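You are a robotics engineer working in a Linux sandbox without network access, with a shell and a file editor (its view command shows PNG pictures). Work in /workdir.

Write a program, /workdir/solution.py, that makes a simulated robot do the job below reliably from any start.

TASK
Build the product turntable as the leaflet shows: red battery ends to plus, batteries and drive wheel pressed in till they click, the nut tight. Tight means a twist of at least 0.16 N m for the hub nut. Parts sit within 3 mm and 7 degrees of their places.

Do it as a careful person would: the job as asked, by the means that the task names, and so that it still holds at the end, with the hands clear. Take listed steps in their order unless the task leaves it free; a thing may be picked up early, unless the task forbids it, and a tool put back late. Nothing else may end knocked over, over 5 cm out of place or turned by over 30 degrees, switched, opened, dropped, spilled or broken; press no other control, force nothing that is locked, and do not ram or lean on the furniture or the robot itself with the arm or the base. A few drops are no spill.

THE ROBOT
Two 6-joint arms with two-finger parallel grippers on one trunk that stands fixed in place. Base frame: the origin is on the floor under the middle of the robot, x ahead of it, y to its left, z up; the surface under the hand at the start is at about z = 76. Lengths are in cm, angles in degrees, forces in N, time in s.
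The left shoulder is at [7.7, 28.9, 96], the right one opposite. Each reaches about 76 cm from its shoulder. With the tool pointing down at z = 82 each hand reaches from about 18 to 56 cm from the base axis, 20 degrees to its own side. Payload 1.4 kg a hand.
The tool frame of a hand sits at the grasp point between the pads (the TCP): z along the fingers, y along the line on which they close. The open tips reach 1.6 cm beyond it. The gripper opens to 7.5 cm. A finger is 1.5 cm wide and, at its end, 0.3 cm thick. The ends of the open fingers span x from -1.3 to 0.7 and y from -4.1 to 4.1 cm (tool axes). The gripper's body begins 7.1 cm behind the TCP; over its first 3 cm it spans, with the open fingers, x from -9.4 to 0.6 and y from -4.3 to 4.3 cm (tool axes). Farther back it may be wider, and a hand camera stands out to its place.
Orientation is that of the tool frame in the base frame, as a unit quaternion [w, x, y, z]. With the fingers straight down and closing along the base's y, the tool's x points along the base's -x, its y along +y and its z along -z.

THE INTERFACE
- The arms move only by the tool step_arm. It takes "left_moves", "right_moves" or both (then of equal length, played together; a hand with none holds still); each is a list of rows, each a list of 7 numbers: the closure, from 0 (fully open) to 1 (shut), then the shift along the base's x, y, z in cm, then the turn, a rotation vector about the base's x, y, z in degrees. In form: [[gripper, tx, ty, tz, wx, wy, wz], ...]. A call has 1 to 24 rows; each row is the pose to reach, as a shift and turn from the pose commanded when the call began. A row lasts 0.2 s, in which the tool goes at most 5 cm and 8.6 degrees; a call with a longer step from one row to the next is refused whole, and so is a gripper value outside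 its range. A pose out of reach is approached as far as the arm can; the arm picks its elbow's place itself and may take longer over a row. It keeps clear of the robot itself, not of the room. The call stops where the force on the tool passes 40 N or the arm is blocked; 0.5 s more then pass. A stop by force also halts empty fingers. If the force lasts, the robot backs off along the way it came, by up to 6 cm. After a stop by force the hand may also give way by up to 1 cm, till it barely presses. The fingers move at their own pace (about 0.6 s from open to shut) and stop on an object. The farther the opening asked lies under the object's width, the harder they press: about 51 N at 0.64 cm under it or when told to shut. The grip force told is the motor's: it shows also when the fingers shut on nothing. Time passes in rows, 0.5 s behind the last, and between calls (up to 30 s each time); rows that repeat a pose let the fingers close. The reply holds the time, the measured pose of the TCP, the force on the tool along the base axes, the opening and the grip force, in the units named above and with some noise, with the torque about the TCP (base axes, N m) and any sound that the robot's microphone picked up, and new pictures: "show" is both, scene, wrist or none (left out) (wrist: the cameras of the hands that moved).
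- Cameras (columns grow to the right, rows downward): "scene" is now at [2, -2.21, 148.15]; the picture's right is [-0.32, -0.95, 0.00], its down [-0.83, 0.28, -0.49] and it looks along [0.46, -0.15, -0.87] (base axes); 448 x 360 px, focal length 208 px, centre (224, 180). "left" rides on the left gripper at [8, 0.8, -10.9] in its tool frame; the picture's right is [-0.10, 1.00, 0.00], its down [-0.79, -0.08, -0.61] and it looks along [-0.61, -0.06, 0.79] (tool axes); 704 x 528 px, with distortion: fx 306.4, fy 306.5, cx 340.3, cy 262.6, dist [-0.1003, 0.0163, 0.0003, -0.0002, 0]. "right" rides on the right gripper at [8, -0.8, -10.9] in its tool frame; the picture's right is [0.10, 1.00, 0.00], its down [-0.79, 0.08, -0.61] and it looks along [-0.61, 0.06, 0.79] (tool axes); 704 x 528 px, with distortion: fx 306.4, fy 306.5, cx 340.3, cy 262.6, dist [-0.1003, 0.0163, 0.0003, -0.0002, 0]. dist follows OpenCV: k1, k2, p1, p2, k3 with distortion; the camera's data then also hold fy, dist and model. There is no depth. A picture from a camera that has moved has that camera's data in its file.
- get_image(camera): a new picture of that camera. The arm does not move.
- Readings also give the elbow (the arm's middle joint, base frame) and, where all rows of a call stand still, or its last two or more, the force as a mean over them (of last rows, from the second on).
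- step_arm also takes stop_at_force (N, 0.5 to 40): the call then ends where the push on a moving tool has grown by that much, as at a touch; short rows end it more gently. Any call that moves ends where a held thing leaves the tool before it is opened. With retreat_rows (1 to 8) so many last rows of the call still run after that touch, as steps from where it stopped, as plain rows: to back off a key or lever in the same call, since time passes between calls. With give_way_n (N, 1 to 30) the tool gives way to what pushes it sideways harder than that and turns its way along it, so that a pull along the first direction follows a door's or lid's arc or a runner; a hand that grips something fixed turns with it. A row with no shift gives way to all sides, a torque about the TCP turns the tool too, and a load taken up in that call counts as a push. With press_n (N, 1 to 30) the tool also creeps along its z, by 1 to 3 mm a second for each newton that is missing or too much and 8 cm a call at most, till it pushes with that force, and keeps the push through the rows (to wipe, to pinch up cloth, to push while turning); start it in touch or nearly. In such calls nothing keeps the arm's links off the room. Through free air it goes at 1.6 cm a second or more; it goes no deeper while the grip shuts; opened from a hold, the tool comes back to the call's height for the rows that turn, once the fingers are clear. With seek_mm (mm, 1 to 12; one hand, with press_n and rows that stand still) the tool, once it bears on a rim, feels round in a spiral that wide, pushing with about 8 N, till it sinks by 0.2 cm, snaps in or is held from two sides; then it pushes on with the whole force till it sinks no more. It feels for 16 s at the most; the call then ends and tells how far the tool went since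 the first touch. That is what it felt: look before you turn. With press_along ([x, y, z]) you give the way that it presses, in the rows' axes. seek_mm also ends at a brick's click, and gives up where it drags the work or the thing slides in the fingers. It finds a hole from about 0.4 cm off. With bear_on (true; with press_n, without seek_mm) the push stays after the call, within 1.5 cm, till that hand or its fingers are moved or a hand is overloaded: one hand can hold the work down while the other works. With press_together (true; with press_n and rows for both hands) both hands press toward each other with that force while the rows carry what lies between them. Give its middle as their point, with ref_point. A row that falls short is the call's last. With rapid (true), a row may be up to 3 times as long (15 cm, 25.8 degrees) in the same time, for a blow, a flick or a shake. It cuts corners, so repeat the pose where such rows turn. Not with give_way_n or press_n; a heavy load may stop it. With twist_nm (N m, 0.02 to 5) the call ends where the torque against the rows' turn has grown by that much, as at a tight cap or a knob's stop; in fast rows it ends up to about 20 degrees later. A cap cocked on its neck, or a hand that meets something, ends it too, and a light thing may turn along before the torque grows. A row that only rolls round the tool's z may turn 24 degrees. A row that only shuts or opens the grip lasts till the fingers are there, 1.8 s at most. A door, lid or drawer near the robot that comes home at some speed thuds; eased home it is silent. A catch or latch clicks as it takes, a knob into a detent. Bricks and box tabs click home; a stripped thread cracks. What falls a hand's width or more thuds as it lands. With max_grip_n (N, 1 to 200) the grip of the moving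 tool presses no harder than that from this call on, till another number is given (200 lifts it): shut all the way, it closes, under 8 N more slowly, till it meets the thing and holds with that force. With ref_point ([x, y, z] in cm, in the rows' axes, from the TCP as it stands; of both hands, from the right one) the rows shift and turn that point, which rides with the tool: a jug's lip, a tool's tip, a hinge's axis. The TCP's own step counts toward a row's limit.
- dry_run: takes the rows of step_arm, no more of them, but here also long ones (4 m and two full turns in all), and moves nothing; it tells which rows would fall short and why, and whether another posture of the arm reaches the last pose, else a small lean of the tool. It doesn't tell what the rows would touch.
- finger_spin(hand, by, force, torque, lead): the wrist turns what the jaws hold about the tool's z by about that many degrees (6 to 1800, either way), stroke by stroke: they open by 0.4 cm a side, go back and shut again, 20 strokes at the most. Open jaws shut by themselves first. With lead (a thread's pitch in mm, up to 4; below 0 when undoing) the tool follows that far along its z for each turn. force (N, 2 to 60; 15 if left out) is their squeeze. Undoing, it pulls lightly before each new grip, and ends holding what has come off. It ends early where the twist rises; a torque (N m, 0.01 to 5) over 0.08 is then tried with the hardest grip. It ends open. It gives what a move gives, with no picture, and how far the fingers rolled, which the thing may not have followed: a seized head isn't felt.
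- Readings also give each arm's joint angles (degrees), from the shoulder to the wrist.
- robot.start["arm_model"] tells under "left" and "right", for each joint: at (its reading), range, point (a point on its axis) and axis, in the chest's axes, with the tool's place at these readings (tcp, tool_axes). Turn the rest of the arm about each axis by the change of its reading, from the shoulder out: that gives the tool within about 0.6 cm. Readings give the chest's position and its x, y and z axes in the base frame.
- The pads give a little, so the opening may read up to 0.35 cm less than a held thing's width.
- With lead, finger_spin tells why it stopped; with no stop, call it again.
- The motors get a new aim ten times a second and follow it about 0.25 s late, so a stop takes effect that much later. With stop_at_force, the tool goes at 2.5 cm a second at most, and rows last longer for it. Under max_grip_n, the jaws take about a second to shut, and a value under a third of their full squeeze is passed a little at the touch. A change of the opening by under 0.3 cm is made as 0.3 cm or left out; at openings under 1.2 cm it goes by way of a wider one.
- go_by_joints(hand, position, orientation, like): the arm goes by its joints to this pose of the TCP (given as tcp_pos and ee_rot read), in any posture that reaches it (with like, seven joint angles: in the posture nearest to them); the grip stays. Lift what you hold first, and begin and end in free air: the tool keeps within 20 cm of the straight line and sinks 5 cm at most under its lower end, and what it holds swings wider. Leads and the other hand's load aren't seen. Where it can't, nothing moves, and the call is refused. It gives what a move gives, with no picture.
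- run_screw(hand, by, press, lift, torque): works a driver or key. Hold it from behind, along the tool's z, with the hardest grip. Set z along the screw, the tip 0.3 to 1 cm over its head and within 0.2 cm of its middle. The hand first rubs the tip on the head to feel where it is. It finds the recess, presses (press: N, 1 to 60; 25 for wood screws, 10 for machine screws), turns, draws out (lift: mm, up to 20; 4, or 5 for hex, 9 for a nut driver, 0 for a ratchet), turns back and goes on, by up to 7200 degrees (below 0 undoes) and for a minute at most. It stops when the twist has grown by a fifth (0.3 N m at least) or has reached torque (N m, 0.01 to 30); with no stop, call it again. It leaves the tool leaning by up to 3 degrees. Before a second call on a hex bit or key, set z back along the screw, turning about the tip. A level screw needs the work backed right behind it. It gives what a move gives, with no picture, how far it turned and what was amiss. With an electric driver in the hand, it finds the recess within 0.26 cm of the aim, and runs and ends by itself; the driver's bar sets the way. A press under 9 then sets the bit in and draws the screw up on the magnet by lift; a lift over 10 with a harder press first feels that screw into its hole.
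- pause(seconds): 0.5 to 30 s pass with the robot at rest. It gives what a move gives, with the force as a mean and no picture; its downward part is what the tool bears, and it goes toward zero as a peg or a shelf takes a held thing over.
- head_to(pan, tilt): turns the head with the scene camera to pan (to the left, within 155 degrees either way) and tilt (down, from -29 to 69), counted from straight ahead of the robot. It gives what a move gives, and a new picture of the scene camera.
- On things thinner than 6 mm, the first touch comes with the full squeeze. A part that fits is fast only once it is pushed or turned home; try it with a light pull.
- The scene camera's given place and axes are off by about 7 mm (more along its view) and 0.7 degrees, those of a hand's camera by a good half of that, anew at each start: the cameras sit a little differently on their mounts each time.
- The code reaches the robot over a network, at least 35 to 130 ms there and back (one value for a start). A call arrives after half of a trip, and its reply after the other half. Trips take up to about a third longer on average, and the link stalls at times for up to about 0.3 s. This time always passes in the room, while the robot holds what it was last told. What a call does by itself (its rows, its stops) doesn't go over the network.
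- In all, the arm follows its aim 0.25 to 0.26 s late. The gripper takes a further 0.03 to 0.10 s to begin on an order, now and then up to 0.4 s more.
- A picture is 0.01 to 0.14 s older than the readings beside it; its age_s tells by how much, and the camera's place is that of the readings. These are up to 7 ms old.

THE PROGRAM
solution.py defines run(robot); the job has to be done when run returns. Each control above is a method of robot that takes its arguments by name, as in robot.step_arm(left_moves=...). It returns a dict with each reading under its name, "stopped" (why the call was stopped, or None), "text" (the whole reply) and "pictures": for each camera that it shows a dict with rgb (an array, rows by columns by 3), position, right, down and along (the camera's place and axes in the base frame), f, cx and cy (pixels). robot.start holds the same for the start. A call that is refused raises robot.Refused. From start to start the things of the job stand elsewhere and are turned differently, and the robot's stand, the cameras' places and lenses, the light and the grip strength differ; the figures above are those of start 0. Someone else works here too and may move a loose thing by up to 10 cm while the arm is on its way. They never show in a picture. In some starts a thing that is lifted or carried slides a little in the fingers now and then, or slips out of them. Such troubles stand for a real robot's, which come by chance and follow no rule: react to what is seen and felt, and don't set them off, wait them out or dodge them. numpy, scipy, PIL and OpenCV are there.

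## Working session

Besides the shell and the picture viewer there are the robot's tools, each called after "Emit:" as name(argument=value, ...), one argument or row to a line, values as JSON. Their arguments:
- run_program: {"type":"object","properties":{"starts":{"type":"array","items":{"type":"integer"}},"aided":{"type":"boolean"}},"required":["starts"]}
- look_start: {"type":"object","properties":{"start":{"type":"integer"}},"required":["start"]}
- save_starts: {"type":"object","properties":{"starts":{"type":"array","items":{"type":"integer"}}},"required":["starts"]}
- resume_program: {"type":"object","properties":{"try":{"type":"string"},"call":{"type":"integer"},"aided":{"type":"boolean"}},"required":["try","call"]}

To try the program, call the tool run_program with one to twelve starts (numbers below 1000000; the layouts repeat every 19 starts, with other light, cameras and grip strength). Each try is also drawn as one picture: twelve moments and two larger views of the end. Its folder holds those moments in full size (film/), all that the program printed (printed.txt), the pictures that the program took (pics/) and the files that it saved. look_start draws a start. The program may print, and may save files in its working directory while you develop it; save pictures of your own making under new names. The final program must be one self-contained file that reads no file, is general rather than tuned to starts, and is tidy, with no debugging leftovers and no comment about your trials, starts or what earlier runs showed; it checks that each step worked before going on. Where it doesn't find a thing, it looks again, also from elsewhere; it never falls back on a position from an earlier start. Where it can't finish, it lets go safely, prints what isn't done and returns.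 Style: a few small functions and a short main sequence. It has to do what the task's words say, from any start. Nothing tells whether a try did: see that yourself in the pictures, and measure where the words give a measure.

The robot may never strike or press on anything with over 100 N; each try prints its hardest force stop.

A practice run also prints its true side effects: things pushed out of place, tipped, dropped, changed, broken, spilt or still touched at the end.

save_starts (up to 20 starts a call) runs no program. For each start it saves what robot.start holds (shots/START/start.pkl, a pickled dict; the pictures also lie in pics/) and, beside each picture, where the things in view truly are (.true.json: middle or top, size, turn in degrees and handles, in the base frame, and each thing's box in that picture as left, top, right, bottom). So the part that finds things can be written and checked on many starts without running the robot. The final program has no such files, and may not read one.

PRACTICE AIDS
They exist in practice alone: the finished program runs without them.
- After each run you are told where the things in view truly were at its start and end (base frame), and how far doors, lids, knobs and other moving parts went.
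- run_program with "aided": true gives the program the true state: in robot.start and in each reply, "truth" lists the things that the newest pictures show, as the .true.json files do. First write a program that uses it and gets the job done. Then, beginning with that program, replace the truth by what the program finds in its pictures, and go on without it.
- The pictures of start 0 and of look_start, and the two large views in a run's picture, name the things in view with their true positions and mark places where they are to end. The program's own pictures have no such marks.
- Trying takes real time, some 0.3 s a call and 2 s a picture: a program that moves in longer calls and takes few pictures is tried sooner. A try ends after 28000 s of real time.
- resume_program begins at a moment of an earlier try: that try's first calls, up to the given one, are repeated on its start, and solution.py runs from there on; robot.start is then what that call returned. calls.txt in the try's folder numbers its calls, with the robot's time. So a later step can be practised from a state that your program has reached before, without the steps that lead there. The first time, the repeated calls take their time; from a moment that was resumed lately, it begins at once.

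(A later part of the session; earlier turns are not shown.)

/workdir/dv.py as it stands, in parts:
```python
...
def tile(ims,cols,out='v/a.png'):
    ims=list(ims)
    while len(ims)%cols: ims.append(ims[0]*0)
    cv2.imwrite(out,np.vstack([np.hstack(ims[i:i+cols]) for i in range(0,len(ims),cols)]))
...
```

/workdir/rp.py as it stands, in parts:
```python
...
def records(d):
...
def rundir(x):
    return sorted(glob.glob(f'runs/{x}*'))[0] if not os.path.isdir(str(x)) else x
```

```bash
cd /workdir; cat src/i_plan.py src/d_sorts.py src/d_models.py
```

```text
# ---------------------------------------------------------------- choosing arm and grip

ROOM, LEAST_ROOM = 1.2, 0.6  # how much wider than a part the fingers open to take it and to let it go
RELAY = 6  # the cost of setting a part down on the way
Holds = namedtuple("Holds", "costs poses")
Carry = namedtuple("Carry", "arm grip start end to_seat")
RANDOM = np.random.default_rng(0)


def alike(kind, T):
    """The poses in which a part looks as it does at T."""
    up = T[2, :3]
    T = T @ turned(Z * np.degrees(np.arctan2(up[1], up[0])))
    return np.array([T @ turned(X * flip) @ turned(Z * turn) for flip in (0, 180)[:1 + kind.reversible] for turn in range(0, 360, 10)])


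def holds(arms, kind, T, obstacles, room, lift=3, shuffle=0):
    """For each arm and grip: the lowest cost of holding a part at T that way, and the part's pose for it. shuffle lets others get a turn."""
    poses, floor = alike(kind, T), T[2, 3] - kind.shape.resting_height(T[:3, 2])
    costs = np.array([arm.costs(poses @ grip.T, obstacles, floor, grip.width, grip.width + room, lift) + grip.cost / 2
                      for arm in arms for grip in kind.grips])
    costs += shuffle * (RANDOM.random((len(costs), 1)) + np.cos(np.linspace(0, 4 * np.pi, len(poses)) + RANDOM.uniform(0, 7)) / 2)
    return Holds(costs.min(1), poses[costs.argmin(1)])


def easiest_part(bench, kind, shuffle):
    """The part of this kind that is easiest to take; first of all one that has been left in the base."""
    def cost(part):
        if part.pose is None:
            return np.inf
        return min(99, holds(bench.arms, kind, part.pose, bench.obstacles(part), ROOM, 3, shuffle).costs.min()) - 100 * bench.on_base(part.pose)

    return min((part for part in bench.loose if part.kind is kind), key=cost)


def relays(bench, part, fitting):
    """For each way of resting a part on the board: its holds as it is set down, and the cost from there to its seat."""
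    kind, obstacles, setting, taking = part.kind, bench.obstacles(part), [], []
    for place in bench.resting_places(part):
        for axis in kind.rests:
            settled = Z if axis[2] > 0.7 else unit(axis * [1, 1, 0])
            let_go, lying = (along(place + Z * kind.shape.resting_height(a), a) for a in (axis, settled))
            setting.append(holds(bench.arms, kind, let_go, obstacles, LEAST_ROOM))
            taking.append(holds(bench.arms, kind, lying, obstacles, ROOM).costs + RELAY + angle(axis, settled) / 15)
    direct = [(costs + fitting.costs).min() for costs in taking]
    return [(here, min(rest, *((costs + there.costs).min() + more for there, more in zip(setting, direct))))
            for here, costs, rest in zip(setting, taking, direct)]


def plan(bench, part, seat, shuffle):
    """The first carry on the easiest way of a part to its seat, which may lead over resting places."""
    kind, obstacles = part.kind, bench.obstacles(part)
    taking = holds(bench.arms, kind, part.pose, obstacles, ROOM, 3, shuffle)
    fitting = holds(bench.arms, kind, bench.product.pose @ seat.T, obstacles, LEAST_ROOM, seat.hover + 0.5, shuffle)
    ends = [(fitting, 0)]
    if (taking.costs + fitting.costs).min() > RELAY + 2:
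        ends += relays(bench, part, fitting)
    costs = np.array([taking.costs + end.costs + rest for end, rest in ends])
    if not np.isfinite(costs.min()):
        raise Trouble(f"no arm can take the {kind.name} to its place")
    to, way = np.unravel_index(costs.argmin(), costs.shape)
    arm, grip = divmod(way, len(kind.grips))
    log('plan', kind.name, 'to', to, bench.arms[arm].side, 'grip', grip, 'take %.1f end %.1f total %.1f direct %.1f' % (taking.costs[way], ends[to][0].costs[way], costs.min(), costs[0].min()), ends[to][0].poses[way][:3, 3], ends[to][0].poses[way][:3, 2])
    return Carry(bench.arms[arm], kind.grips[grip], taking.poses[way], ends[to][0].poses[way], to == 0)


# ---------------------------------------------------------------- how each kind of part is found, held and fitted

# The patch of colour by which a part is first noticed: where it lies along the part's axis and over the table, and how far off it may lead.
Mark = namedtuple("Mark", "colour radius offset height slide least candidates")
Grip = namedtuple("Grip", "T width side cost")
# postures: the ways that its axis may point as it lies about. rests: those in which it may be let go; from a leaning one it tips over.
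Kind = namedtuple("Kind", "name shape mark postures grips rests reversible squeeze", defaults=[200])
# hover: from how high the part goes straight down. entered: held up lower than this, it has found its way in.
Seat = namedtuple("Seat", "kind T hover entered clicks", defaults=[False])
UPRIGHT, HEAD_FIRST, FOOT_FIRST, BY_ENDS = np.eye(4), turned(Y * 90), turned(Y * -90), turned(X * 90)


def grips(side, width, depth, leans, shifts=(0,), cost=0):
    """Tool poses in a part's axes that come from one side, with the fingertips' lowest corner depth beyond the part's middle."""
    found = []
    for lean in sorted({sign * lean for lean in leans for sign in (1, -1)}):
        R, sign = rot(Y * lean) @ DOWN, -1 if lean > 0 else 1
        corner = X * sign * -max(0.3, TIP_HALF - abs(lean) / 60) - Z * depth
        for shift in shifts:
            found.append(Grip(side @ pose(corner + X * shift - R @ [sign * TIP_HALF, 0, TIP], R), width, side, cost + abs(shift)))
    return found


def flat(step, circle=360):
    return [heading(turn) for turn in range(0, circle, step)]


def leaning(degrees, step):
    return [rot(Z * turn) @ rot(Y * degrees) @ Z for turn in range(0, 360, step)]


BATTERIES = Kind("battery", BATTERY, Mark(RED, 0.7, 1.7, 0.7, 0.5, 0.08, 6), flat(15),
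                 [g for side in (HEAD_FIRST, FOOT_FIRST) for g in grips(side, 1.4, 0.42, (0, 10, 20, 30, 38, 45, 51), (0, 0.4, -0.4))]
                 + [g for skew in (0, 13, -13, 26, -26) for g in grips(BY_ENDS @ turned(Z * skew), 5.1, 0.42, (0, 38, 45, 51), cost=2 + abs(skew) / 8)],
                 flat(30), False)
MOTORS = Kind("motor", MOTOR, Mark(GOLD, 0.6, 0.55, 1.2, 1.4, 0.08, 8), [Z] + leaning(28, 60) + flat(24),
              grips(UPRIGHT, 2.5, -0.15, (0, 12, 24, 35)) + grips(UPRIGHT, 2.5, 0.4, (0, 12, 24, 35))
              + [g for side in (HEAD_FIRST, FOOT_FIRST) for g in grips(side, 2.5, 0.6, (0, 12, 24, 35))],
              [Z] + leaning(20, 45) + flat(45), False)
WHEELS = Kind("drive wheel", WHEEL, Mark(RED, 1.4, 0, 0.55, 0.8, 0.06, 5), [Z], grips(UPRIGHT, 2.7, 0.3, (0, 8, 16, 24, 32)), [Z], True)
ROLLERS = Kind("roller", ROLLER, Mark(YELLOW, 1.0, 0, 1.0, 0.5, 0.08, 7), [Z] + flat(20, 180),
               grips(BY_ENDS, 1.8, 0.25, (0,)) + grips(UPRIGHT, 2.0, 0.45, (0, 12, 24, 35, 44, 51), cost=1)
               + grips(HEAD_FIRST, 2.0, 0.55, (0, 12, 24, 35), cost=1), flat(30, 180) + leaning(70, 30), True)
PLATTERS = Kind("platter", PLATTER, Mark(WHITE, 8.5, 0, 1.45, 4, 0.08, 2), [Z], grips(UPRIGHT, 4.4, -0.25, (0, 8, 16, 24, 32)), [Z], False)
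NUTS = Kind("hub nut", NUT, Mark(DARK, 0.42, 0.75, 1.4, 0.8, 0.14, 14), [Z, -Z] + leaning(34, 45) + flat(30),
            grips(UPRIGHT, 2.95, 0.55, (0, 8, 16, 24, 32, 40, 48)) + grips(turned(X * 180), 2.95, 0.55, (0, 20, 38, 50)), [Z] + leaning(20, 45) + flat(45), False)
PLINTHS = Kind("plinth", PLINTH, Mark(TEAL, 2.7, 0, 2.15, 2.5, 0.08, 3), [Z], grips(UPRIGHT, 5.4, 0, (0, 10, 20, 30, 38, 45, 51, 57, 63)), [Z] + leaning(20, 45), False, 15)
# The parts in the order in which they are told apart: the plainest to see first.
PARTS = [PLATTERS, PLINTHS, WHEELS, BATTERIES, BATTERIES, ROLLERS, ROLLERS, ROLLERS, MOTORS, NUTS]
# The leaflet's steps.
SEATS = [*(Seat(BATTERIES, bay @ pose(Z * 1.95, rot(Y * 90)), 1.7, 0.95, True) for bay in BAYS),
         Seat(MOTORS, pose(MOTOR_RING + Z * 1.8), 1.6, 0.45),
         Seat(WHEELS, pose(MOTOR_RING + Z * 3.7), 1.5, 0.5, True),
         *(Seat(ROLLERS, pocket @ pose(Z * 3.4, rot(Y * 90)), 1.6, 0.35) for pocket in POCKETS),
         Seat(PLATTERS, pose(Z * 4.9), 5.2, 0.6),
         Seat(NUTS, pose(Z * 8.0), 1.3, 0.35),
         Seat(PLINTHS, pose(Z * 7.02), 3.7, 0.7)]


class Part:
    def __init__(self, kind):
        self.kind, self.shape, self.pose = kind, kind.shape, None

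    def points(self):
        return apply(self.pose, self.shape.points)


# ---------------------------------------------------------------- the parts

# For each kind of face: how its edges stand out (None: they don't), and the tint that it passes by a threshold.
FACES = {"white": (WHITE, -YELLOW, -0.17), "steel": (ANY, -YELLOW, -0.19), "mirror": (ANY, -YELLOW, -0.5),
         "red": (RED, RED, 0.36), "yellow": (YELLOW, YELLOW, 0.46), "gold": (GOLD, YELLOW, 0.42), "teal": (TEAL, -RED, 0.06),
         "brass": (-RED, -RED, -0.55), "dot": (-YELLOW, ANY, -1), "hole": (DARK, ANY, -1), "bore": (ANY, ANY, -1),
         "plain": (ANY, ANY, -1), "unseen": (None, ANY, -1)}


class Shape:
    """A solid of revolution about z. Its profile runs from the bottom to the top as (radius, height, the face that follows)."""

    def __init__(self, key_face, *profile):
        self.key_face = key_face
        self.profile = np.array([p[:2] for p in profile], float)
        self.faces = [p[2] for p in profile[:-1]]
        self.ways = unit(np.diff(self.profile, axis=0))
        self.radius, self.bottom, self.top = self.profile[:, 0].max(), self.profile[0, 1], self.profile[-1, 1]
        self.solids = [drum(a[0] - 0.03, a[1], b[1]) for a, b in zip(self.profile, self.profile[1:]) if a[0] == b[0]]
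        self.points = np.vstack([ring(r, z, 0.9) for r, z in self.profile if r > 0])

    def among(self, solids):
        """The same shape, partly hidden by these solids."""
        shape = copy(self)
        shape.solids = self.solids + solids
        return shape

    def resting_height(self, axis):
        """How far the shape's lowest point lies under its middle when its z points this way."""
        return (self.profile @ [norm(axis[:2]), -axis[2]]).max()

    def edges(self, eye):
        found = [e for i in range(len(self.faces)) for e in self._outline(i, eye)]
        found = np.vstack(found + [e for i in range(1, len(self.faces)) for e in self._circle(i, eye)])
        return found[~occluded(found[:, :3], eye, self.solids)]

    def _facing(self, i, points, eye):
        return ((unit(points * [1, 1, 0]) * self.ways[i, 1] - Z * self.ways[i, 0]) * unit(eye - points)).sum(1)

    def _circle(self, i, eye):
        points = ring(*self.profile[i], 0.2)
        out = unit(points * [1, 1, 0])
        back, on = (out * r + Z * z for r, z in (-self.ways[i - 1], self.ways[i]))
        before, after = self._facing(i - 1, points, eye), self._facing(i, points, eye)
        below, above = (FACES[face][0] for face in self.faces[i - 1:i + 1])
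        cases = [((before > 0) & (after <= 0), back, below), ((after > 0) & (before <= 0), on, above)]
        if self.faces[i - 1] != self.faces[i] and below is not None and above is not None:
            cases.append(((before > 0.15) & (after > 0.15), on, (above - below) / max(1, norm(above - below))))
        return [edge(points, np.cross(Z, out), way, colour)[seen] for seen, way, colour in cases if colour is not None]

    def _outline(self, i, eye):
        (r0, z0), (r1, z1), (dr, dz), colour = self.profile[i], self.profile[i + 1], self.ways[i], FACES[self.faces[i]][0]
        cosine = (r0 + dr * (eye[2] - z0) / max(dz, 1e-6)) / max(norm(eye[:2]), 1e-6)
        if colour is None or z1 - z0 < 0.25 or abs(cosine) > 0.98:
            return []
        sides = [heading(np.degrees(np.arctan2(eye[1], eye[0]) + s * np.arccos(cosine))) for s in (1, -1)]
        return [line_edge(out * r0 + Z * z0, out * r1 + Z * z1, Z * dr - out * dz, colour, 0.16) for out in sides]

    def likeness(self, view, T, key_samples=0):
        """From 0 to 1: how well the picture's colours suit the shape at T, and how much of it and of its key face shows."""
        eye, passed, shown = apply(inv(T), view.T[:3, 3]), {}, []
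        for i, face in enumerate(self.faces):
            a, b = self.profile[i:i + 2]
            if norm(b - a) > 0.3:
                points = np.vstack([ring(*(a + (b - a) * share), 0.3) for share in (0.3, 0.7)])
                uv = view.project(apply(T, points[(self._facing(i, points, eye) > 0.25) & ~occluded(points, eye, self.solids)]))
                shown += list(view.shows(uv))
                colours, (_, tint, least) = view.sample(uv[view.shows(uv)]), FACES[face]
                faded = least * np.clip((colours.mean(1) / 70) ** 2, 0.4, 1)
                passed.setdefault(face, []).extend(np.log(colours + 15) @ tint > np.minimum(least, faded))
        shares = [np.mean(p) / 0.75 for p in passed.values() if len(p) > 5]
        return min(shares + [1, (len(passed[self.key_face]) + 1) / (key_samples + 1)]) * min(1, np.sum(shown) / (0.75 * len(shown) + 1))


BATTERY = Shape("red", (0, -2.5, "plain"), (0.5, -2.5, "white"), (0.7, -2.48, "white"), (0.7, 1.0, "red"), (0.7, 2.38, "red"),
                (0.5, 2.4, "unseen"), (0, 2.4))
MOTOR = Shape("gold", (0, -1.05, "unseen"), (1.25, -1.05, "mirror"), (1.25, 0.2, "gold"), (1.25, 0.93, "steel"), (1.22, 1.05, "steel"),
              (0.19, 1.05, "plain"), (0.19, 2.1, "plain"), (0, 2.25))
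WHEEL = Shape("red", (0, -0.55, "brass"), (0.65, -0.55, "red"), (1.08, -0.55, "red"), (1.35, -0.28, "red"), (1.35, 0.28, "red"),
              (1.08, 0.55, "red"), (0.65, 0.55, "brass"), (0, 0.55))
ROLLER = Shape("yellow", (0, -0.9, "dot"), (0.3, -0.9, "yellow"), (0.88, -0.9, "yellow"), (1, -0.78, "yellow"), (1, 0.78, "yellow"),
               (0.88, 0.9, "yellow"), (0.3, 0.9, "dot"), (0, 0.9))
PLATTER = Shape("white", (0, -1.45, "unseen"), (4.6, -1.45, "unseen"), (4.6, -0.43, "unseen"), (8.5, -0.43, "white"), (8.5, -0.03, "white"),
                (2.2, -0.03, "plain"), (2.2, 1.45, "plain"), (1.2, 1.45, "unseen"), (0.8, 1.45, "white"), (0.63, 1.45, "hole"), (0, 1.45))
NUT = Shape("steel", (0, -0.75, "bore"), (0.45, -0.75, "steel"), (0.9, -0.75, "plain"), (0.9, -0.25, "steel"), (1.46, -0.25, "plain"),
            (1.46, 0.6, "steel"), (1.32, 0.75, "steel"), (0.43, 0.75, "bore"), (0, 0.75))
PLINTH = Shape("teal", (0, -2.15, "teal"), (2.7, -2.15, "teal"), (2.7, 2.08, "teal"), (2.63, 2.15, "teal"), (0, 2.15))

BAYS = [pose([-1.2, y, 0]) for y in (2.71, -2.71)]
POCKETS = [pose(heading(turn) * 6.01, rot(Z * turn)) for turn in (61.9, 180, -61.9)]
MOTOR_RING = X * 5.98


class Product:
    """The turntable's base with the parts fitted to it so far. Its x points the way of the batteries' plus ends."""

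    def __init__(self):
        self.pose, self.fitted = None, []
        self.solids = [drum(0.6, 0, 6.3), drum(0.42, 0, 7.7), drum(1.6, 0, 1.65, pose(MOTOR_RING))]
        edges = [circle_edge(Z * 2, 8.5, DARK, 0.36), circle_edge(Z * 2, 8.11, DARK, 0.36), circle_edge(Z * 7.9, 0.3, ANY),
                 circle_edge(MOTOR_RING + Z * 1.69, 1.27, DARK), circle_edge(MOTOR_RING + Z * 1.69, 1.6, LIGHT)]
        self.outer_rim = len(edges[0])
        blocks = [(T, 2.59, 2.92, -0.61, 0.61, 2.41) for T in BAYS]
        blocks += [(T, 1.49, 2.11, *y, 1.96) for T in BAYS for y in ((0.75, 1.06), (-1.06, -0.75))]
        blocks += [block for T in POCKETS for block in ((T, -1.32, 1.32, 1.11, 1.37, 3.52), (T, 1.05, 1.32, -1.11, 1.11, 2.93))]
        for T, *sizes, top in blocks:
            for side in (T, T @ turned(Z * 180)):
                self.solids.append(box(*sizes, 0, top, side))
                edges.append(placed(side, rectangle_edge(*sizes, top, LIGHT)))
        for T in BAYS:
            edges += [placed(T, rectangle_edge(-2.3, 0.72, -0.56, 0.56, 1.25, WHITE)), placed(T, rectangle_edge(0.72, 2.3, -0.51, 0.51, 1.25, RED))]
        self.solids += [box(-1.32, 1.32, -1.37, 1.37, 0, 2.5, T) for T in POCKETS]
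        self.bare_edges = np.vstack(edges)
        self.bare_points = np.vstack([self.bare_edges[::2, :3]] + [ring(0.6, z, 1) for z in np.arange(2, 8.5, 0.98)])

    def edges(self, eye):
        found, solids = self.bare_edges, self.solids + [s for shape, T in self.fitted for s in solids_at(T, shape.solids)]
        near_rim = (np.arange(len(found)) < self.outer_rim) & (((eye - found[:, :3]) * found[:, 6:9]).sum(1) < 0)
        found = np.vstack([found[~near_rim]] + [placed(T, shape.edges(apply(inv(T), eye))) for shape, T in self.fitted if shape is PLATTER])
        return found[~occluded(found[:, :3], eye, solids)]

    def covered(self):
        return any(shape is PLATTER for shape, _ in self.fitted)

    def points(self):
        return apply(self.pose, np.vstack([self.bare_points] + [apply(T, shape.points) for shape, T in self.fitted]))
```

```bash
cd /workdir; for s in 40 41 44 42 48 49 50 56; do echo == $s; ls runs/032_start$s | tr '\n' ' '; ls runs/032_start$s/pics | wc -l; grep STATE runs/032_start$s/log.txt | tail -3; tail -1 runs/032_start$s/calls.txt | cut -c1-200; done; free -m; df -h /workdir | tail -1
```

```text
== 40
calls.pkl calls.txt film film.png log.txt pics printed.txt solution.py state_0.pkl state_1.pkl 306
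[28] STATE 0 call 28 cpu 64 wall 277
[356] STATE 1 call 356 cpu 80 wall 798
705 1151.1 s step_arm
== 41
calls.pkl calls.txt film film.png log.txt pics printed.txt solution.py state_0.pkl state_1.pkl state_2.pkl state_3.pkl state_4.pkl 180
[152] STATE 2 call 152 cpu 101 wall 513
[266] STATE 3 call 266 cpu 143 wall 736
[315] STATE 4 call 315 cpu 145 wall 805
413 737.3 s step_arm
== 44
calls.pkl calls.txt film film.png log.txt pics printed.txt solution.py state_0.pkl state_1.pkl state_2.pkl state_3.pkl state_4.pkl state_5.pkl state_6.pkl state_7.pkl 170
[282] STATE 5 call 282 cpu 91 wall 716
[312] STATE 6 call 312 cpu 93 wall 768
[381] STATE 7 call 381 cpu 97 wall 861
385 586.8 s get_image
== 42
calls.pkl calls.txt film film.png log.txt pics printed.txt solution.py state_0.pkl state_1.pkl 262
[28] STATE 0 call 28 cpu 64 wall 276
[592] STATE 1 call 592 cpu 157 wall 1592
666 1243.1 s step_arm
== 48
calls.pkl calls.txt film film.png log.txt pics printed.txt solution.py state_0.pkl state_1.pkl state_2.pkl state_3.pkl 368
[70] STATE 1 call 70 cpu 84 wall 397
[141] STATE 2 call 141 cpu 101 wall 533
[260] STATE 3 call 260 cpu 115 wall 761
1149 2076.3 s step_arm
== 49
calls.pkl calls.txt film film.png log.txt pics printed.txt solution.py state_0.pkl state_1.pkl state_2.pkl 168
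[28] STATE 0 call 28 cpu 65 wall 291
[121] STATE 1 call 121 cpu 98 wall 496
[162] STATE 2 call 162 cpu 101 wall 558
328 764.9 s step_arm
== 50
calls.pkl calls.txt film film.png log.txt pics printed.txt solution.py state_0.pkl state_1.pkl state_2.pkl state_3.pkl state_4.pkl state_5.pkl state_6.pkl state_7.pkl state_8.pkl state_9.pkl state_nut.pkl 304
[592] STATE 8 call 592 cpu 130 wall 1395
[662] STATE nut call 662 cpu 138 wall 1543
[885] STATE 9 call 885 cpu 151 wall 2199
930 1536.4 s step_arm
== 56
calls.pkl calls.txt film film.png log.txt pics printed.txt solution.py state_0.pkl state_1.pkl state_2.pkl state_3.pkl 304
[84] STATE 1 call 84 cpu 87 wall 394
[121] STATE 2 call 121 cpu 89 wall 445
[167] STATE 3 call 167 cpu 92 wall 516
948 1758.2 s step_arm
               total        used        free      shared  buff/cache   available
Mem:            3984         347        3589          13         270        3636
Swap:              0           0           0
/dev/vda        252G  3.4G   78G   5% /
```

```bash
cd /workdir; dmesg 2>/dev/null | tail -8; cat /sys/fs/cgroup/memory.events 2>/dev/null; cat src/b_view.py | head -90; cat lg.sh
```

```text
# ---------------------------------------------------------------- pictures and edge fitting

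# A colour is the RGB direction in which a face stands out from what lies around it.
LIGHT, DARK, ANY = np.full(3, 0.33), np.full(3, -0.33), np.zeros(3)
WHITE, RED, YELLOW, GOLD, TEAL = np.array([[-0.1, 0.3, 0.6], [0.7, -0.6, -0.1], [0.3, 0.4, -0.7], [0.5, 0.15, -0.7], [-0.7, 0.2, 0.5]])


class View:
    """One picture with its lens and the camera's pose T."""

    def __init__(self, picture, gains=1.0):
        self.rgb = picture["rgb"]
        self.smooth = cv2.GaussianBlur((self.rgb * gains).astype(np.float32), (0, 0), 0.6)
        axes = np.array([picture["right"], picture["down"], picture["along"]]).T
        self.T = pose(picture["position"], Rotation.from_matrix(axes).as_matrix())
        self.f = np.array([picture["f"], picture.get("fy", picture["f"])])
        self.centre = np.array([picture["cx"], picture["cy"]])
        self.k = picture.get("dist", (0.0, 0.0))
        self.hidden = np.zeros(self.rgb.shape[:2], np.uint8)

    def _bulge(self, xy):
        r2 = np.minimum((xy ** 2).sum(-1, keepdims=True), 4.0)
        return 1 + self.k[0] * r2 + self.k[1] * r2 ** 2

    def pixels(self, in_camera):
        xy = in_camera[..., :2] / np.maximum(in_camera[..., 2:], 0.2)
        return xy * self._bulge(xy) * self.f + self.centre

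    def project(self, points):
        return self.pixels(apply(inv(self.T), points))

    def rays(self, uv):
        xy = bent = (np.asarray(uv, float) - self.centre) / self.f
        for _ in range(8):
            xy = bent / self._bulge(xy)
        return unit(np.concatenate([xy, np.ones_like(xy[..., :1])], -1)) @ self.T[:3, :3].T

    def at_height(self, uv, z):
        ray, eye = self.rays(uv), self.T[:3, 3]
        return eye + ray * (z - eye[2]) / np.minimum(ray[..., 2:], -1e-3)

    def shows(self, uv, border=4):
        height, width = self.hidden.shape
        u, v = np.clip(np.rint(np.moveaxis(uv, -1, 0)), -1, 9999).astype(int)
        inside = (u >= border) & (u < width - border) & (v >= border) & (v < height - border)
        return inside & (self.hidden[v.clip(0, height - 1), u.clip(0, width - 1)] == 0)

    def sample(self, uv, image=None):
        image = self.smooth if image is None else image
        flat = np.asarray(uv, np.float32).reshape(-1, 2)
        grid = np.resize(flat, (len(flat) // 512 + 1, 512, 2))
        values = cv2.remap(image, grid, None, cv2.INTER_LINEAR, borderMode=cv2.BORDER_REPLICATE)
        return values.reshape(-1, *image.shape[2:])[:len(flat)].reshape(*np.shape(uv)[:-1], *image.shape[2:])

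    def hide(self, points, margin=3):
        hull = cv2.convexHull(np.rint(self.project(points).clip(-3000, 3000)).astype(np.int32))
        cv2.fillConvexPoly(self.hidden, hull, 1)
        cv2.polylines(self.hidden, [hull], True, 1, 2 * margin + 1)


def edge(points, tangent, inward, contrast):
    """Edge samples as rows of: point, tangent, way into the face, the face's colour against its outside."""
    return np.hstack(np.broadcast_arrays(np.atleast_2d(points), tangent, inward, contrast)).astype(float)


def line_edge(a, b, inward, contrast, step=0.2):
    a, b = np.asarray(a, float), np.asarray(b, float)
    count = max(1, round(norm(b - a) / step) - 1)
    return edge(np.linspace(a, b, count + 2)[1:-1], unit(b - a), inward, contrast)


def circle_edge(centre, radius, contrast, step=0.25):
    turn = np.linspace(0, 2 * np.pi, max(12, int(2 * np.pi * radius / step)), endpoint=False)
    out = np.c_[np.cos(turn), np.sin(turn), 0 * turn]
    return edge(centre + radius * out, np.cross(Z, out), -out, contrast)


def rectangle_edge(x0, x1, y0, y1, z, contrast):
    return np.vstack([line_edge([x0, y0, z], [x1, y0, z], Y, contrast), line_edge([x0, y1, z], [x1, y1, z], -Y, contrast),
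                      line_edge([x0, y0, z], [x0, y1, z], X, contrast), line_edge([x1, y0, z], [x1, y1, z], -X, contrast)])


def placed(T, edges):
    R = T[:3, :3].T
    return np.hstack([apply(T, edges[:, :3]), edges[:, 3:6] @ R, edges[:, 6:9] @ R, edges[:, 9:]])


def box(x0, x1, y0, y1, z0, z1, T=np.eye(4)):
#!/bin/sh
# lg.sh run from to [pattern]
awk -v a=$2 -v b=$3 '{n=substr($1,2)+0; if(n>=a&&n<=b) print}' runs/$1/log.txt | grep -E "${4:-.}" | sed -e 's/array(//g; s/np.float64//g; s/  */ /g; s/\[ /[/g; s/ \]/]/g' | cut -c1-${W:-190}
```

```bash
cd /workdir; W=230 ./lg.sh 032_start42 28 200
```

```text
[28] calibrated left [-0.54 -0.32 0.43 0.83 -0.2 -2.99 0. 0.02 0.03] [0.11 0.13 0.2 0.27 0.27 0.19]
[28] found platter 2.66 [50.36 -24.01 78.07] [0. -0. 1.]
[28] found plinth 3.62 [68.09 -1.39 78.98] [0.24 -0. 0.97]
[28] found drive wheel 3.89 [47.69 24.99 77.35] [-0.01 -0. 1.]
[28] found battery 3.84 [57.21 22.92 77.39] [-0.94 -0.34 0.05]
[28] found battery 3.21 [68.13 11.33 77.31] [-0.92 0.34 0.2]
[28] found roller 3.99 [45.38 17.47 78.17] [0.08 1. 0.01]
[28] found roller 3.69 [52.64 11.38 77.54] [-0.01 0.02 1.]
[28] found roller 3.46 [38.94 23.72 77.84] [-0.97 0.26 0.03]
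[28] found motor 2.85 [35.26 2.01 77.4] [-0.99 0.13 -0.08]
[28] found hub nut 2.84 [62.59 27.85 77.41] [-0.04 -0.02 1.]
[28] STATE 0 call 28 cpu 64 wall 276
[30] inspect battery [([57.14, 22.67, 77.39]), [-0.95, -0.3 , 0.06]), 0.96)]
[32] inspect battery [([56.98, 22.69, 77.55]), [-0.94, -0.35, 0.04]), 0.96)]
[32] fused [57.07 22.73 77.49] [-0.94 -0.34 0.01] 0.9 [([57.3, 22.1, 77.5], -160.0, 0)]
[32] plan battery to 1 left grip 78 take 2.1 end 1.5 total 15.3 direct inf [42.52 -9.57 77.5] [1. 0. 0.]
[34] see_part 0.91 [-0.18 -0.11 -0.03] 0.8
[38] see_part 0.89 [-0.02 -0.3 0.05] 0.9
[40] at part [0.03 -0.13 -0.02 0.16 0.16 0.21] [0.2 0.3 0.7]
[41] width 4.88 5.1
[43] hold 0.67 [0.22 0.01 -0.01 0.05 -0.03 0.] [0.08 -0.01 2.01]
[53] set down 0.19 [3.1 -3. 6.1]
[60] inspect battery [([42.49, -9.74, 77.51]), [1. , -0.03, -0.05]), 0.92), ([41.57, -9.68, 77.82]), [1. , -0.01, 0.04]), (0.3))]
[62] inspect battery [([42.56, -9.63, 77.43]), [1. , 0. , -0.04]), 0.89), ([41.57, -9.72, 77.63]), [1. , -0.02, 0.01]), (0.26))]
[62] fused [42.54 -9.71 77.49] [1. -0.02 -0.02] 0.87 [([42.7, -10.2, 77.5], -1.0, 23)]
[62] plan battery to 0 left grip 42 take 2.1 end 3.4 total 5.6 direct 5.6 [53.24 3.21 78.67] [-0.01 -1. 0.]
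[66] see_part 0.81 [-0.06 -0.05 0.39] 0.3
[68] see_part 0.78 [0.01 0.16 0.07] 0.7
[71] at part [-0.04 -0.04 0.07 -0.06 0.06 -0.12] [2. -2.5 -0.6]
[72] width 1.26 1.4
[74] hold 0.67 [-0.08 0.02 0.11 0.23 -1.3 -0.02] [0.15 0.02 1.71]
[76] hold 0.54 [0.03 -0.01 0.04 0.23 -0. 0.] [0.15 0.01 1.75]
[76] base 0.83 [0.25 0.12 0.15 0.4 -0.58 0.35]
[81] hold 0.56 [-0.01 -0. -0.02 0.21 0.33 0.] [0.15 0.01 1.73]
[81] base 0.78 [-0.01 -0.1 0.1 0.04 -0.22 0.22]
[81] miss [-0.04 0.04 -0.15] [-0. -0.43 -0.54]
[86] sunk 1.01 [-7.1 1.8 4.2] [0.32 -0.17 1.02] [([-0.65, 3.09, 3.]), 22)]
[87] rubbed [-2.7 1. 0.] [0.35 -0.19 1.14]
[89] rub 0.79 [-7. 1.9 3.7] [0.27 -0.29 0.8] [([-0.76, 3.19, 2.8]), 23)] [([50.6, 1.5, 80.7], -91.0, 0)]
[90] press 1.2 [-3.6 2. 4.7] [0.01 -0.04 0.02] 
[91] press 1.7 [0.3 1.9 7.4] [0.04 -0.01 -0.] 
[92] press 2.2 [0.6 1.9 9.1] [0. -0.06 -0.02] 
[93] press 2.7 [-2. 3.1 9.6] [0.01 -0.08 -0.05] 
[94] press 3.2 [-2.8 3.9 11.2] [0.02 -0.13 -0.11] 
[95] press 3.7 [-4.9 5.2 12.1] [0.03 -0.13 -0.15] 
[96] press 4.2 [-4.7 5.8 13.2] [0.05 -0.1 -0.2] 
[97] press 4.7 [-6.9 7.3 14.9] [0.08 -0.1 -0.25] 
[98] press 5.2 [-7. 6.9 16.3] [0.09 -0.12 -0.29] 
[99] press 5.7 [-8.9 7.7 17.9] [0.11 -0.16 -0.33] 
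[100] press 6.2 [-7. 8.1 17.3] [0.48 -0.59 -0.92] 
[103] hold 0.43 [-0.58 -0.1 0.16 0.84 18.79 -0.37] [-0.36 -0.1 1.42]
[103] base 0.83 [0.34 0.01 0.05 0.11 0.09 -0.51]
[110] hold 0.58 [0.08 0.04 -0.04 0.07 2.32 -0.] [-0.27 -0.06 1.43]
[110] base 0.0 None
[110] PRINT Trying again: the base isn't where it was.
[116] set down 1.71 [-3.3 5.1 6.1]
[122] base 0.87 [-0.54 0.02 -0.29 -0.77 0.42 -0.26]
[125] inspect battery [([42.97, -9.91, 77.71]), [1. , -0.06, -0.07]), 0.85), ([41.94, -9.81, 78.13]), [1. , -0.05, 0.05]), (0.28))]
[127] inspect battery [([43. , -10.02, 77.83]), [1. , -0.04, -0.01]), 0.87)]
[127] fused [43.08 -9.9 77.55] [1. -0.05 -0.02] 0.84 [([43.3, -10.4, 77.5], -3.0, 22)]
[127] plan battery to 0 left grip 42 take 2.6 end 4.1 total 6.6 direct 6.6 [53.3 3.17 78.66] [-0.01 -1. 0.]
[131] see_part 0.8 [-0.09 -0.08 0.34] 0.8
[135] see_part 0.77 [-0.05 0.05 0.08] 0.2
[138] at part [-0.03 -0.02 -0.01 0.09 -0.11 -0.02] [1.2 -3.9 0.1]
[139] width 1.26 1.4
[141] hold 0.67 [-0.06 0.01 0.19 0.09 -0.71 -0.02] [0.11 0.01 1.86]
[143] hold 0.53 [0.04 -0.01 0.08 0.17 -0.04 0.] [0.08 0. 1.94]
[143] base 0.83 [0.3 0.08 0.19 0.66 -0.41 0.52]
[149] hold 0.53 [0. 0. -0.01 0.12 0.29 0.] [0.09 0. 1.94]
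[149] base 0.78 [0.01 -0.13 0.06 -0.05 -0.13 0.18]
[149] miss [-0.09 0.08 0.01] [-0. -0.28 -0.36]
[154] sunk 0.87 [-6.3 2. 4.] [0.22 -0.09 0.87] [([-0.75, 2.99, 3.]), 22)]
[155] press 1.2 [-4.9 2. 4.3] [0.2 -0.23 -0.05] 
[156] press 1.7 [3.7 1.3 9.] [0.29 -0.16 -0.05] 
[157] press 2.2 [-2.8 3.2 9.] [0.25 -0.27 -0.11] 
[158] press 2.7 [-3.4 3.5 8.8] [0.26 -0.25 -0.14] 
[159] press 3.2 [-3.9 3.7 10.1] [0.23 -0.26 -0.18] 
[160] press 3.7 [-4.3 4.4 12.5] [0.24 -0.26 -0.22] 
[161] press 4.2 [-4.8 6. 13.5] [0.25 -0.26 -0.27] 
[162] press 4.7 [-5.4 5.8 13.9] [0.27 -0.26 -0.32] 
[163] press 5.2 [-5. 6.8 15.9] [0.29 -0.25 -0.36] 
[164] press 5.7 [0.3 3.5 13.4] [0.47 -0.35 -0.42] 
[165] press 6.2 [-10.1 10.1 19.6] [0.55 -0.4 -0.49] 
[168] hold 0.57 [-0.03 -0.01 0.03 0.08 1.25 0.] [0.05 -0.01 1.93]
[168] base 0.82 [0.27 0.04 -0.03 0.12 0.2 -0.48]
[172] hold 0.58 [-0.01 0.01 -0.05 0.15 0.92 0.] [0.07 0. 1.89]
[172] base 0.78 [-0.08 -0.13 0.01 -0.09 -0.07 -0.08]
[172] miss [0.03 0.12 -0.12] [-0.01 -0.14 -1.19]
[177] hold 0.58 [-0. -0.01 -0.06 0.18 0.09 -0.] [0.11 -0. 1.84]
[177] base 0.73 [-0.23 0.16 0.12 -0.03 -0.08 0.46]
[177] miss [0.18 -0.16 -0.17] [-0. -0.67 -0.12]
[181] hold 0.57 [-0. -0.01 -0.03 0.25 -0.05 -0.01] [0.13 -0.01 1.82]
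[181] base 0.75 [0.02 0.02 -0.01 0.07 0.05 0.06]
[181] miss [0.02 -0.02 0.1] [-0. -0.26 0.17]
[186] sunk 0.98 [-7.4 1.1 1.8] [0.2 -0.08 0.99] [([-0.75, 3.09, 3.]), 22)]
[187] rubbed [3.4 -1.7 0.] [0.28 -0.06 1.24]
[189] rub 0.9 [-4.2 1.9 3.4] [0.23 -0.09 0.91] [([-0.75, 3.09, 3.]), 22)] [([50.6, 1.4, 80.7], -91.0, 0)]
[190] press 1.2 [-1.4 1. 1.7] [0.4 -0.19 0.15] 
[191] press 1.7 [-0.8 1.8 2.7] [0.43 -0.38 -0.12] 
[192] press 2.2 [-3.7 1.7 5.6] [0.53 -0.16 -0.21] 
[193] press 2.7 [-2.4 2.4 7.6] [0.47 -0.34 -0.24] 
[194] press 3.2 [-4.3 2.4 7.3] [0.47 -0.32 -0.29] 
[195] press 3.7 [-1.3 3.8 10.8] [0.4 -0.39 -0.32] 
[196] press 4.2 [-2.3 4.7 11.6] [0.4 -0.39 -0.34] 
[197] press 4.7 [-3.1 5.3 12.9] [0.43 -0.37 -0.38] 
[198] press 5.2 [-4.6 6.7 15.6] [0.43 -0.39 -0.45] 
[199] press 5.7 [-5.6 6.6 15.2] [0.44 -0.39 -0.5] 
[200] press 6.2 [-7.3 8.4 17.5] [0.48 -0.38 -0.52] 
```

```bash
cd /workdir; W=200 ./lg.sh 032_start42 200 700 'PRINT|sunk|rub |plan|STATE|miss|>>' | head -70
```

```text
[207] miss [0.18 0.07 0.21] [-0. -0.27 -0.32]
[209] miss [0.13 -0.09 -0.07] [-0. -0.31 0.13]
[213] miss [0.02 -0.02 -0.04] [-0. -0.24 0.04]
[218] sunk 1.0 [-1.3 0. 4.4] [0.28 -0.16 1.01] [([-0.65, 3.09, 3.]), 22)]
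[221] rub 0.89 [1.5 0.4 4.2] [0.19 -0.33 0.89] [([-0.65, 2.99, 2.9]), 22)] [([50.7, 1.4, 80.7], -91.0, 0)]
[233] PRINT Trying again: the battery doesn't go into its place.
[253] plan battery to 0 left grip 42 take 3.3 end 3.5 total 6.8 direct 6.8 [53.39 3.06 78.68] [-0.01 -1. 0.]
[278] miss [0.06 0.18 -0.19] [-0.04 0.52 -1.97]
[283] miss [-0.01 0.01 -0.21] [-3.63 -0.3 -20.07]
[286] PRINT Trying again: the left arm doesn't get to its aim.
[304] plan battery to 0 left grip 44 take 3.9 end 5.3 total 9.2 direct 9.2 [53.62 3.06 78.69] [-0.03 -1. 0.01]
[323] miss [-0.14 0.21 -0.16] [-0. 0.1 -0.28]
[328] miss [-0.06 -0.13 -0.16] [-0. -0.45 -0.01]
[333] sunk 0.96 [-4.8 0.9 1.9] [0.28 -0.14 0.96] [([-0.71, 3.18, 3.]), 22)]
[336] rub 0.9 [1.6 0.7 3.6] [0.3 -0.17 0.91] [([-0.61, 3.08, 3.]), 23)] [([50.9, 1.4, 80.7], -92.0, 0)]
[356] miss [0.16 0.06 -0.02] [-0. 0.63 -0.42]
[362] miss [0.23 -0.01 0.08] [-0. 0.05 -0.49]
[365] miss [0.08 -0.12 0.07] [-0.01 0.1 -1.06]
[370] sunk 1.07 [1.5 0.5 5.6] [-0.06 -0.15 1.07] [([-1.2 , 2.76, 2.6]), 29)]
[372] rub 1.1 [0.9 -0.3 4.9] [-0.05 -0.14 1.1] [([-1.2 , 2.76, 2.6]), 29)] [([50.9, 1.4, 80.7], -92.0, 0)]
[375] rub 1.06 [2.3 0.8 6.2] [-0.07 -0.19 1.06] [([-1.2 , 2.76, 2.6]), 29)] [([50.9, 1.4, 80.7], -92.0, 0)]
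[377] rub 1.06 [-1.3 1.2 4.7] [-0.11 -0.23 1.06] [([-1.2 , 2.76, 2.6]), 29)] [([50.9, 1.4, 80.7], -92.0, 0)]
[387] miss [-0.01 0.31 -0.01] [-0. 0.3 -0.37]
[392] miss [0.09 -0.12 -0.22] [-0. -0.06 -0.08]
[397] sunk 0.98 [2.7 0.2 7.6] [-0.08 -0.17 0.98] [([-1.2 , 2.76, 2.5]), 29)]
[400] rub 0.97 [2.9 0.6 6.7] [-0.06 -0.19 0.97] [([-1.2 , 2.76, 2.5]), 28)] [([50.9, 1.4, 80.7], -92.0, 0)]
[403] rub 0.97 [-0.4 1.5 6.] [-0.06 -0.22 0.97] [([-1.2 , 2.76, 2.5]), 28)] [([50.9, 1.4, 80.7], -92.0, 0)]
[405] rub 0.97 [3.2 -0.4 6.9] [-0.03 -0.1 0.97] [([-1.19, 2.66, 2.5]), 28)] [([51.0, 1.4, 80.7], -92.0, 0)]
[406] PRINT Trying again: the battery doesn't go into its place.
[423] plan battery to 0 left grip 39 take 3.5 end 3.1 total 6.6 direct 6.6 [53.7 3.06 78.78] [-0.03 -1. 0.]
[445] miss [0.07 -0.01 -0.31] [-0. -0.09 0.27]
[449] sunk 1.12 [-0.9 0.8 1.7] [0.19 -0.09 1.12] [([-0.81, 3.07, 3.]), 20)]
[452] rub 0.94 [0.7 0.6 3.8] [0.27 -0.25 0.94] [([-0.81, 3.17, 2.9]), 21)] [([50.9, 1.4, 80.7], -92.0, 0)]
[473] miss [0.22 -0. -0.03] [-0.01 0.41 -1.19]
[475] miss [0.17 -0.03 0.03] [-0.05 0.42 -2.25]
[478] miss [-0.14 -0. 0.04] [-0. 0.23 0.36]
[482] sunk 1.19 [-5. 2.6 5.4] [0.13 -0.05 1.2] [([-1.11, 3.06, 2.8]), 23)]
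[485] rub 0.91 [-5. 1.9 3.1] [-0.08 0.08 0.91] [([-1.2 , 2.76, 2.5]), 24)] [([51.0, 1.3, 80.7], -92.0, 0)]
[503] miss [0.17 -0.02 0.58] [-0. 0.28 0.42]
[510] miss [0.11 0.07 0.19] [-0.05 -0.11 -2.3]
[513] sunk 1.63 [-2.6 1.6 4.6] [0.14 -0.34 1.64] [([-0.7, 3.1, 2.8]), 23)]
[516] rub 1.61 [0.5 1.1 3.7] [0.12 -0.26 1.61] [([-0.8, 2.9, 2.8]), 23)] [([50.9, 1.5, 80.7], -90.0, 0)]
[518] rub 1.61 [2.9 1. 5.3] [0.11 -0.29 1.61] [([-0.8, 2.9, 2.8]), 24)] [([50.9, 1.5, 80.7], -90.0, 0)]
[521] rub 1.53 [-1.6 1.7 5.5] [0.08 -0.2 1.53] [([-0.8, 2.9, 2.8]), 24)] [([50.9, 1.5, 80.7], -90.0, 0)]
[522] PRINT Trying again: the battery doesn't go into its place.
[539] plan battery to 0 left grip 40 take 5.3 end 2.8 total 8.0 direct 8.0 [53.61 3.28 78.63] [-0. -1. 0.]
[561] miss [-0.19 0.21 -0.19] [-0. -0.09 0.15]
[568] miss [-0.06 -0.08 0.01] [-0. -0.46 0.2]
[572] sunk 1.13 [-3.4 1.9 3.] [0.17 -0.11 1.13] [([-0.6, 3. , 3.1]), 25)]
[575] rub 1.1 [-1.6 0.2 3.2] [0.35 -0.08 1.1] [([-0.4, 3. , 3.1]), 24)] [([50.9, 1.5, 80.7], -90.0, 0)]
[577] rub 1.11 [2.3 -0.2 2.6] [0.35 -0.17 1.11] [([-0.4, 3. , 3.1]), 24)] [([50.9, 1.5, 80.7], -90.0, 0)]
[582] rub 0.38 [-2.1 2.4 5.4] [-0.08 0.3 0.38] [([-1.2, 2.7, 2.4]), 25)] [([50.9, 1.4, 80.7], -90.0, 0)]
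[589] >> step_arm None heard: snap
[592] STATE 1 call 592 cpu 157 wall 1592
[609] PRINT Trying again: no arm can take the battery to its place.
[615] PRINT Trying again: no arm can take the battery to its place.
[621] PRINT Trying again: no arm can take the battery to its place.
[627] PRINT Trying again: no arm can take the battery to its place.
[633] PRINT Trying again: no arm can take the battery to its place.
[639] PRINT Trying again: no arm can take the battery to its place.
[645] PRINT Trying again: no arm can take the battery to its place.
[651] PRINT Trying again: no arm can take the battery to its place.
[657] PRINT Trying again: no arm can take the battery to its place.
[663] PRINT Trying again: no arm can take the battery to its place.
[665] PRINT Stopped: the battery could not be fitted. Not done: battery, motor, drive wheel, roller, roller, roller, platter, hub nut, plinth.
```

```bash
cd /workdir; cat t25.py; cat dv.py | head -50; cat rp.py; ls runs/032_start42/pics | sed -n 40,70p | tr '\n' ' '
```

```text
from dv import *
d,side,a,b=sys.argv[1],sys.argv[2],int(sys.argv[3]),int(sys.argv[4]); rec=records(d)
for i in range(a,b+1):
    k,ar,o=rec[i]; m=ar.get(side+'_moves')
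    print(i,k,len(m) if m else '',np.round(m[-1],2) if m else '',o.get(side+'_tcp_pos'),o.get(side+'_ee_rot') if len(sys.argv)>5 else '',o.get(side+'_ft_force'),o.get(side+'_width'),o.get(side+'_grip_force'),[ (t['centre'],t['tilt']) for t in o.get('truth') or [] if len(sys.argv)>5 and t['name']==sys.argv[5]],[p['file'][-14:] for p in (o.get('pictures') or {}).values()])
"""dev vision helpers"""
from rp import *
def view_of(S,o,side,gains=1.0): return S.View(with_rgb(o)['pictures'][side],gains)
def draw(S,view,T,edges,sc=4,half=60,centre=None,col=(255,0,255),im=None):
    uv,n,seen=S.in_picture(view,T,edges); c=np.rint(view.project(T[:3,3]) if centre is None else centre).astype(int)
    if im is None:
        M=np.array([[sc,0,-(c[0]-half)*sc],[0,sc,-(c[1]-half)*sc]],float)
        im=cv2.warpAffine(view.rgb[...,::-1].copy(),M,(int(2*half*sc),)*2,flags=cv2.INTER_CUBIC)
    for p,s in zip(uv,seen):
        if s: cv2.circle(im,tuple(np.rint((p-c+half)*sc).astype(int)),1,col,-1)
    return im
def tile(ims,cols,out='v/a.png'):
    ims=list(ims)
    while len(ims)%cols: ims.append(ims[0]*0)
    cv2.imwrite(out,np.vstack([np.hstack(ims[i:i+cols]) for i in range(0,len(ims),cols)]))
def run_views(S,d,state):
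    """calibrated hand views of a recorded run"""
    rec=records(d); b=S.load_state(None,state); views=[]; truth=None
    for i,(k,a,o) in enumerate(rec):
        if 'left_tcp_pos' in o:
            for arm in b.arms: arm.note(o)
        if k=='get_image' and a['camera']!='scene':
            arm=b.arms[a['camera']=='right']; v=view_of(S,o,arm.side,arm.gains)
            v.q,v.width,v.arm,v.gains=arm.q,arm.width,arm,arm.gains; arm.place_view(v); v.i=i; v.tool=arm.pose; v.truth=o.get('truth',[]); views.append(v)
    return b,views
def truth_of(v,name): return [np.array(t['centre']) for t in v.truth if t['name']==name]
"""Replay of a recorded run: from rp import *; S,robot=load('runs/010_start0')"""
import os,pickle,glob,sys,cv2,numpy as np,types
os.environ['REPLAY']='1'
class Refused(Exception): pass
class End(BaseException): pass
def records(d):
    out=[]
    with open(d+'/calls.pkl','rb') as f:
        while True:
            try: out.append(pickle.load(f))
            except EOFError: break
    files={c:sorted(glob.glob(f'{d}/pics/*_{c}.png'),key=lambda p:int(os.path.basename(p).split('_')[0])) for c in('scene','left','right')}
    for k,a,o in out[::-1]:
        for c,p in (o.get('pictures') or {}).items(): p['file']=files[c].pop() if files[c] else None
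    return out
def with_rgb(o):
    o=dict(o)
    if o.get('pictures'): o['pictures']={c:dict(p,rgb=cv2.imread(p['file'])[...,::-1].copy()) for c,p in o['pictures'].items()}
    return o
class Robot:
    Refused=Refused
    def __init__(s,d,stop=10**9): s.rec=records(d); s.start=with_rgb(s.rec[0][2]); s.i=0; s.stop=stop; s.warned=False
    def __getattr__(s,k):
        def f(**a):
            s.i+=1
            if s.i>=len(s.rec) or s.i>s.stop: raise End()
            n,b,o=s.rec[s.i]
            if n!=k: print('replay: call',s.i,'was',n,'now',k); raise End()
            if not s.warned and any(key.endswith('moves') and (np.shape(a[key])!=np.shape(b.get(key)) or abs(np.array(a[key])-b[key]).max()>.05) for key in a):
                print('replay: diverges at',s.i); s.warned=True
            if 'refused' in o: raise Refused(o['refused'])
            return with_rgb(o)
        return f
def module(path='solution.py'):
    S=types.ModuleType('S'); exec(compile(open(path).read(),path,'exec'),S.__dict__); return S
def source(extra=''):
    S=types.ModuleType('S')
    for f in sorted(glob.glob(os.environ.get('SRC','src')+'/*.py'))+['dev.py']: exec(compile(open(f).read(),f,'exec'),S.__dict__)
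    return S
def rundir(x):
    return sorted(glob.glob(f'runs/{x}*'))[0] if not os.path.isdir(str(x)) else x
046_left.png 052_left.json 052_left.png 073_right.json 073_right.png 076_right.json 076_right.png 081_left.json 081_left.png 083_left.json 083_left.png 090_left.json 090_left.png 092_left.json 092_left.png 098_left.json 098_left.png 122_left.json 122_left.png 129_left.json 129_left.png 143_left.json 143_left.png 146_right.json 146_right.png 149_right.json 149_right.png 153_left.json 153_left.png 158_left.json 158_left.png 
```

```bash
cd /workdir; python3 t25.py runs/032_start42 left 76 90 battery | cut -c1-260; cat > pv.py <<'E'
"""pv.py RUN call call ... : tile of the pictures taken at (or next after) these calls"""
from dv import *
d=rundir(sys.argv[1]); rec=records(d); ims=[]
for c in map(int,sys.argv[2:]):
    i=next(i for i in range(c,len(rec)) if rec[i][2].get('pictures'))
    im=cv2.imread(next(iter(rec[i][2]['pictures'].values()))['file']); im=cv2.resize(im,(704,528)); cv2.putText(im,str(i),(8,24),0,.8,(0,255,255),2); ims.append(im)
tile(ims,min(len(ims),int(os.environ.get('C',2))))
E
python3 pv.py 032_start42 76 81 103 110
```

```text
76 get_image   None None None None None [([53.3, 2.5, 88.6], 24)] ['s/092_left.png']
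77 step_arm 5 [ 1.   -0.46 -0.26 -7.95 -0.7   0.44  0.65] [52.97, 3.56, 82.09] [0.265, 0.639, 0.67, -0.269] [0.7, -0.9, 1.1] 1.26 52.3 [([53.1, 2.4, 80.6], 24)] []
78 step_arm 2 [ 1.    0.77  0.04  0.03  0.14 -1.73 -0.17] [53.07, 3.6, 81.5] [0.264, 0.642, 0.668, -0.268] [-6.5, 1.9, 0.3] 1.26 51.9 [([53.2, 2.4, 79.9], 24)] []
79 step_arm 3 [ 1.    0.37 -0.16  1.6  -0.78 -1.2   0.45] [53.46, 3.52, 81.91] [0.271, 0.64, 0.668, -0.266] [5.2, -2.3, 0.4] 1.26 52.3 [([53.6, 2.3, 80.2], 23)] []
80 step_arm 1 [ 1.   -0.47  0.09 -0.31  0.52  0.7  -0.41] [53.22, 3.6, 81.78] [0.267, 0.64, 0.669, -0.268] [-3.5, 0.9, -0.8] 1.26 51.6 [([53.3, 2.4, 80.2], 24)] []
81 get_image   None None None None None [([53.3, 2.4, 80.2], 24)] ['s/098_left.png']
82 step_arm 1 [ 1.   -0.1  -0.09 -0.27 -1.13  0.09  0.58] [53.21, 3.51, 81.53] [0.272, 0.637, 0.669, -0.268] [5.4, -1.7, -0.7] 1.26 51.8 [([53.4, 2.3, 79.9], 23)] []
83 step_arm 2 [ 1.   -0.21  0.15 -1.36  0.4   0.96 -0.01] [53.27, 3.47, 81.39] [0.275, 0.637, 0.667, -0.269] [2.3, -1.0, 2.2] 1.26 51.6 [([53.4, 2.2, 79.8], 23)] []
84 step_arm 2 [ 1.   -0.09  0.15 -0.98  0.91  0.3   0.2 ] [53.32, 3.43, 81.34] [0.277, 0.637, 0.667, -0.27] [2.9, -0.8, 3.3] 1.26 52.1 [([53.5, 2.2, 79.8], 23)] []
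85 step_arm 1 [ 1.    0.   -0.03 -0.36  0.04 -0.18 -0.2 ] [53.35, 3.36, 81.31] [0.279, 0.637, 0.666, -0.269] [1.1, -1.3, 1.8] 1.26 52.5 [([53.6, 2.2, 79.8], 23)] []
86 step_arm 1 [ 1.    0.04  0.05 -0.35  0.   -0.11 -0.05] [53.49, 3.37, 81.24] [0.281, 0.638, 0.665, -0.269] [-7.1, 1.8, 4.2] 1.26 52.1 [([53.7, 2.1, 79.8], 22)] []
87 step_arm 23 [ 1.    0.27 -0.18  1.53 -0.48 -0.55  0.  ] [53.52, 3.35, 81.36] [0.28, 0.637, 0.666, -0.27] [-2.7, 1.0, 0.0] 1.26 52.1 [([53.7, 2.2, 79.8], 23)] []
88 step_arm 2 [ 1.   -0.32  0.09 -1.27  0.48  0.59 -0.06] [53.49, 3.38, 81.04] [0.281, 0.636, 0.665, -0.271] [-1.4, 2.2, 4.4] 1.26 51.7 [([53.8, 2.2, 79.6], 23)] []
89 step_arm 1 [ 1.   -0.08 -0.11 -0.35  0.02  0.01 -0.17] [53.44, 3.25, 81.02] [0.281, 0.638, 0.664, -0.271] [-7.0, 1.9, 3.7] 1.26 52.1 [([53.8, 2.2, 79.6], 23)] []
90 step_arm 1 [ 1.    0.29 -0.28 -0.24 -1.07 -0.55 -0.15] [53.45, 3.21, 81.04] [0.281, 0.637, 0.665, -0.272] [-3.6, 2.0, 4.7] 1.26 52.3 [([53.8, 2.2, 79.6], 23)] []
```

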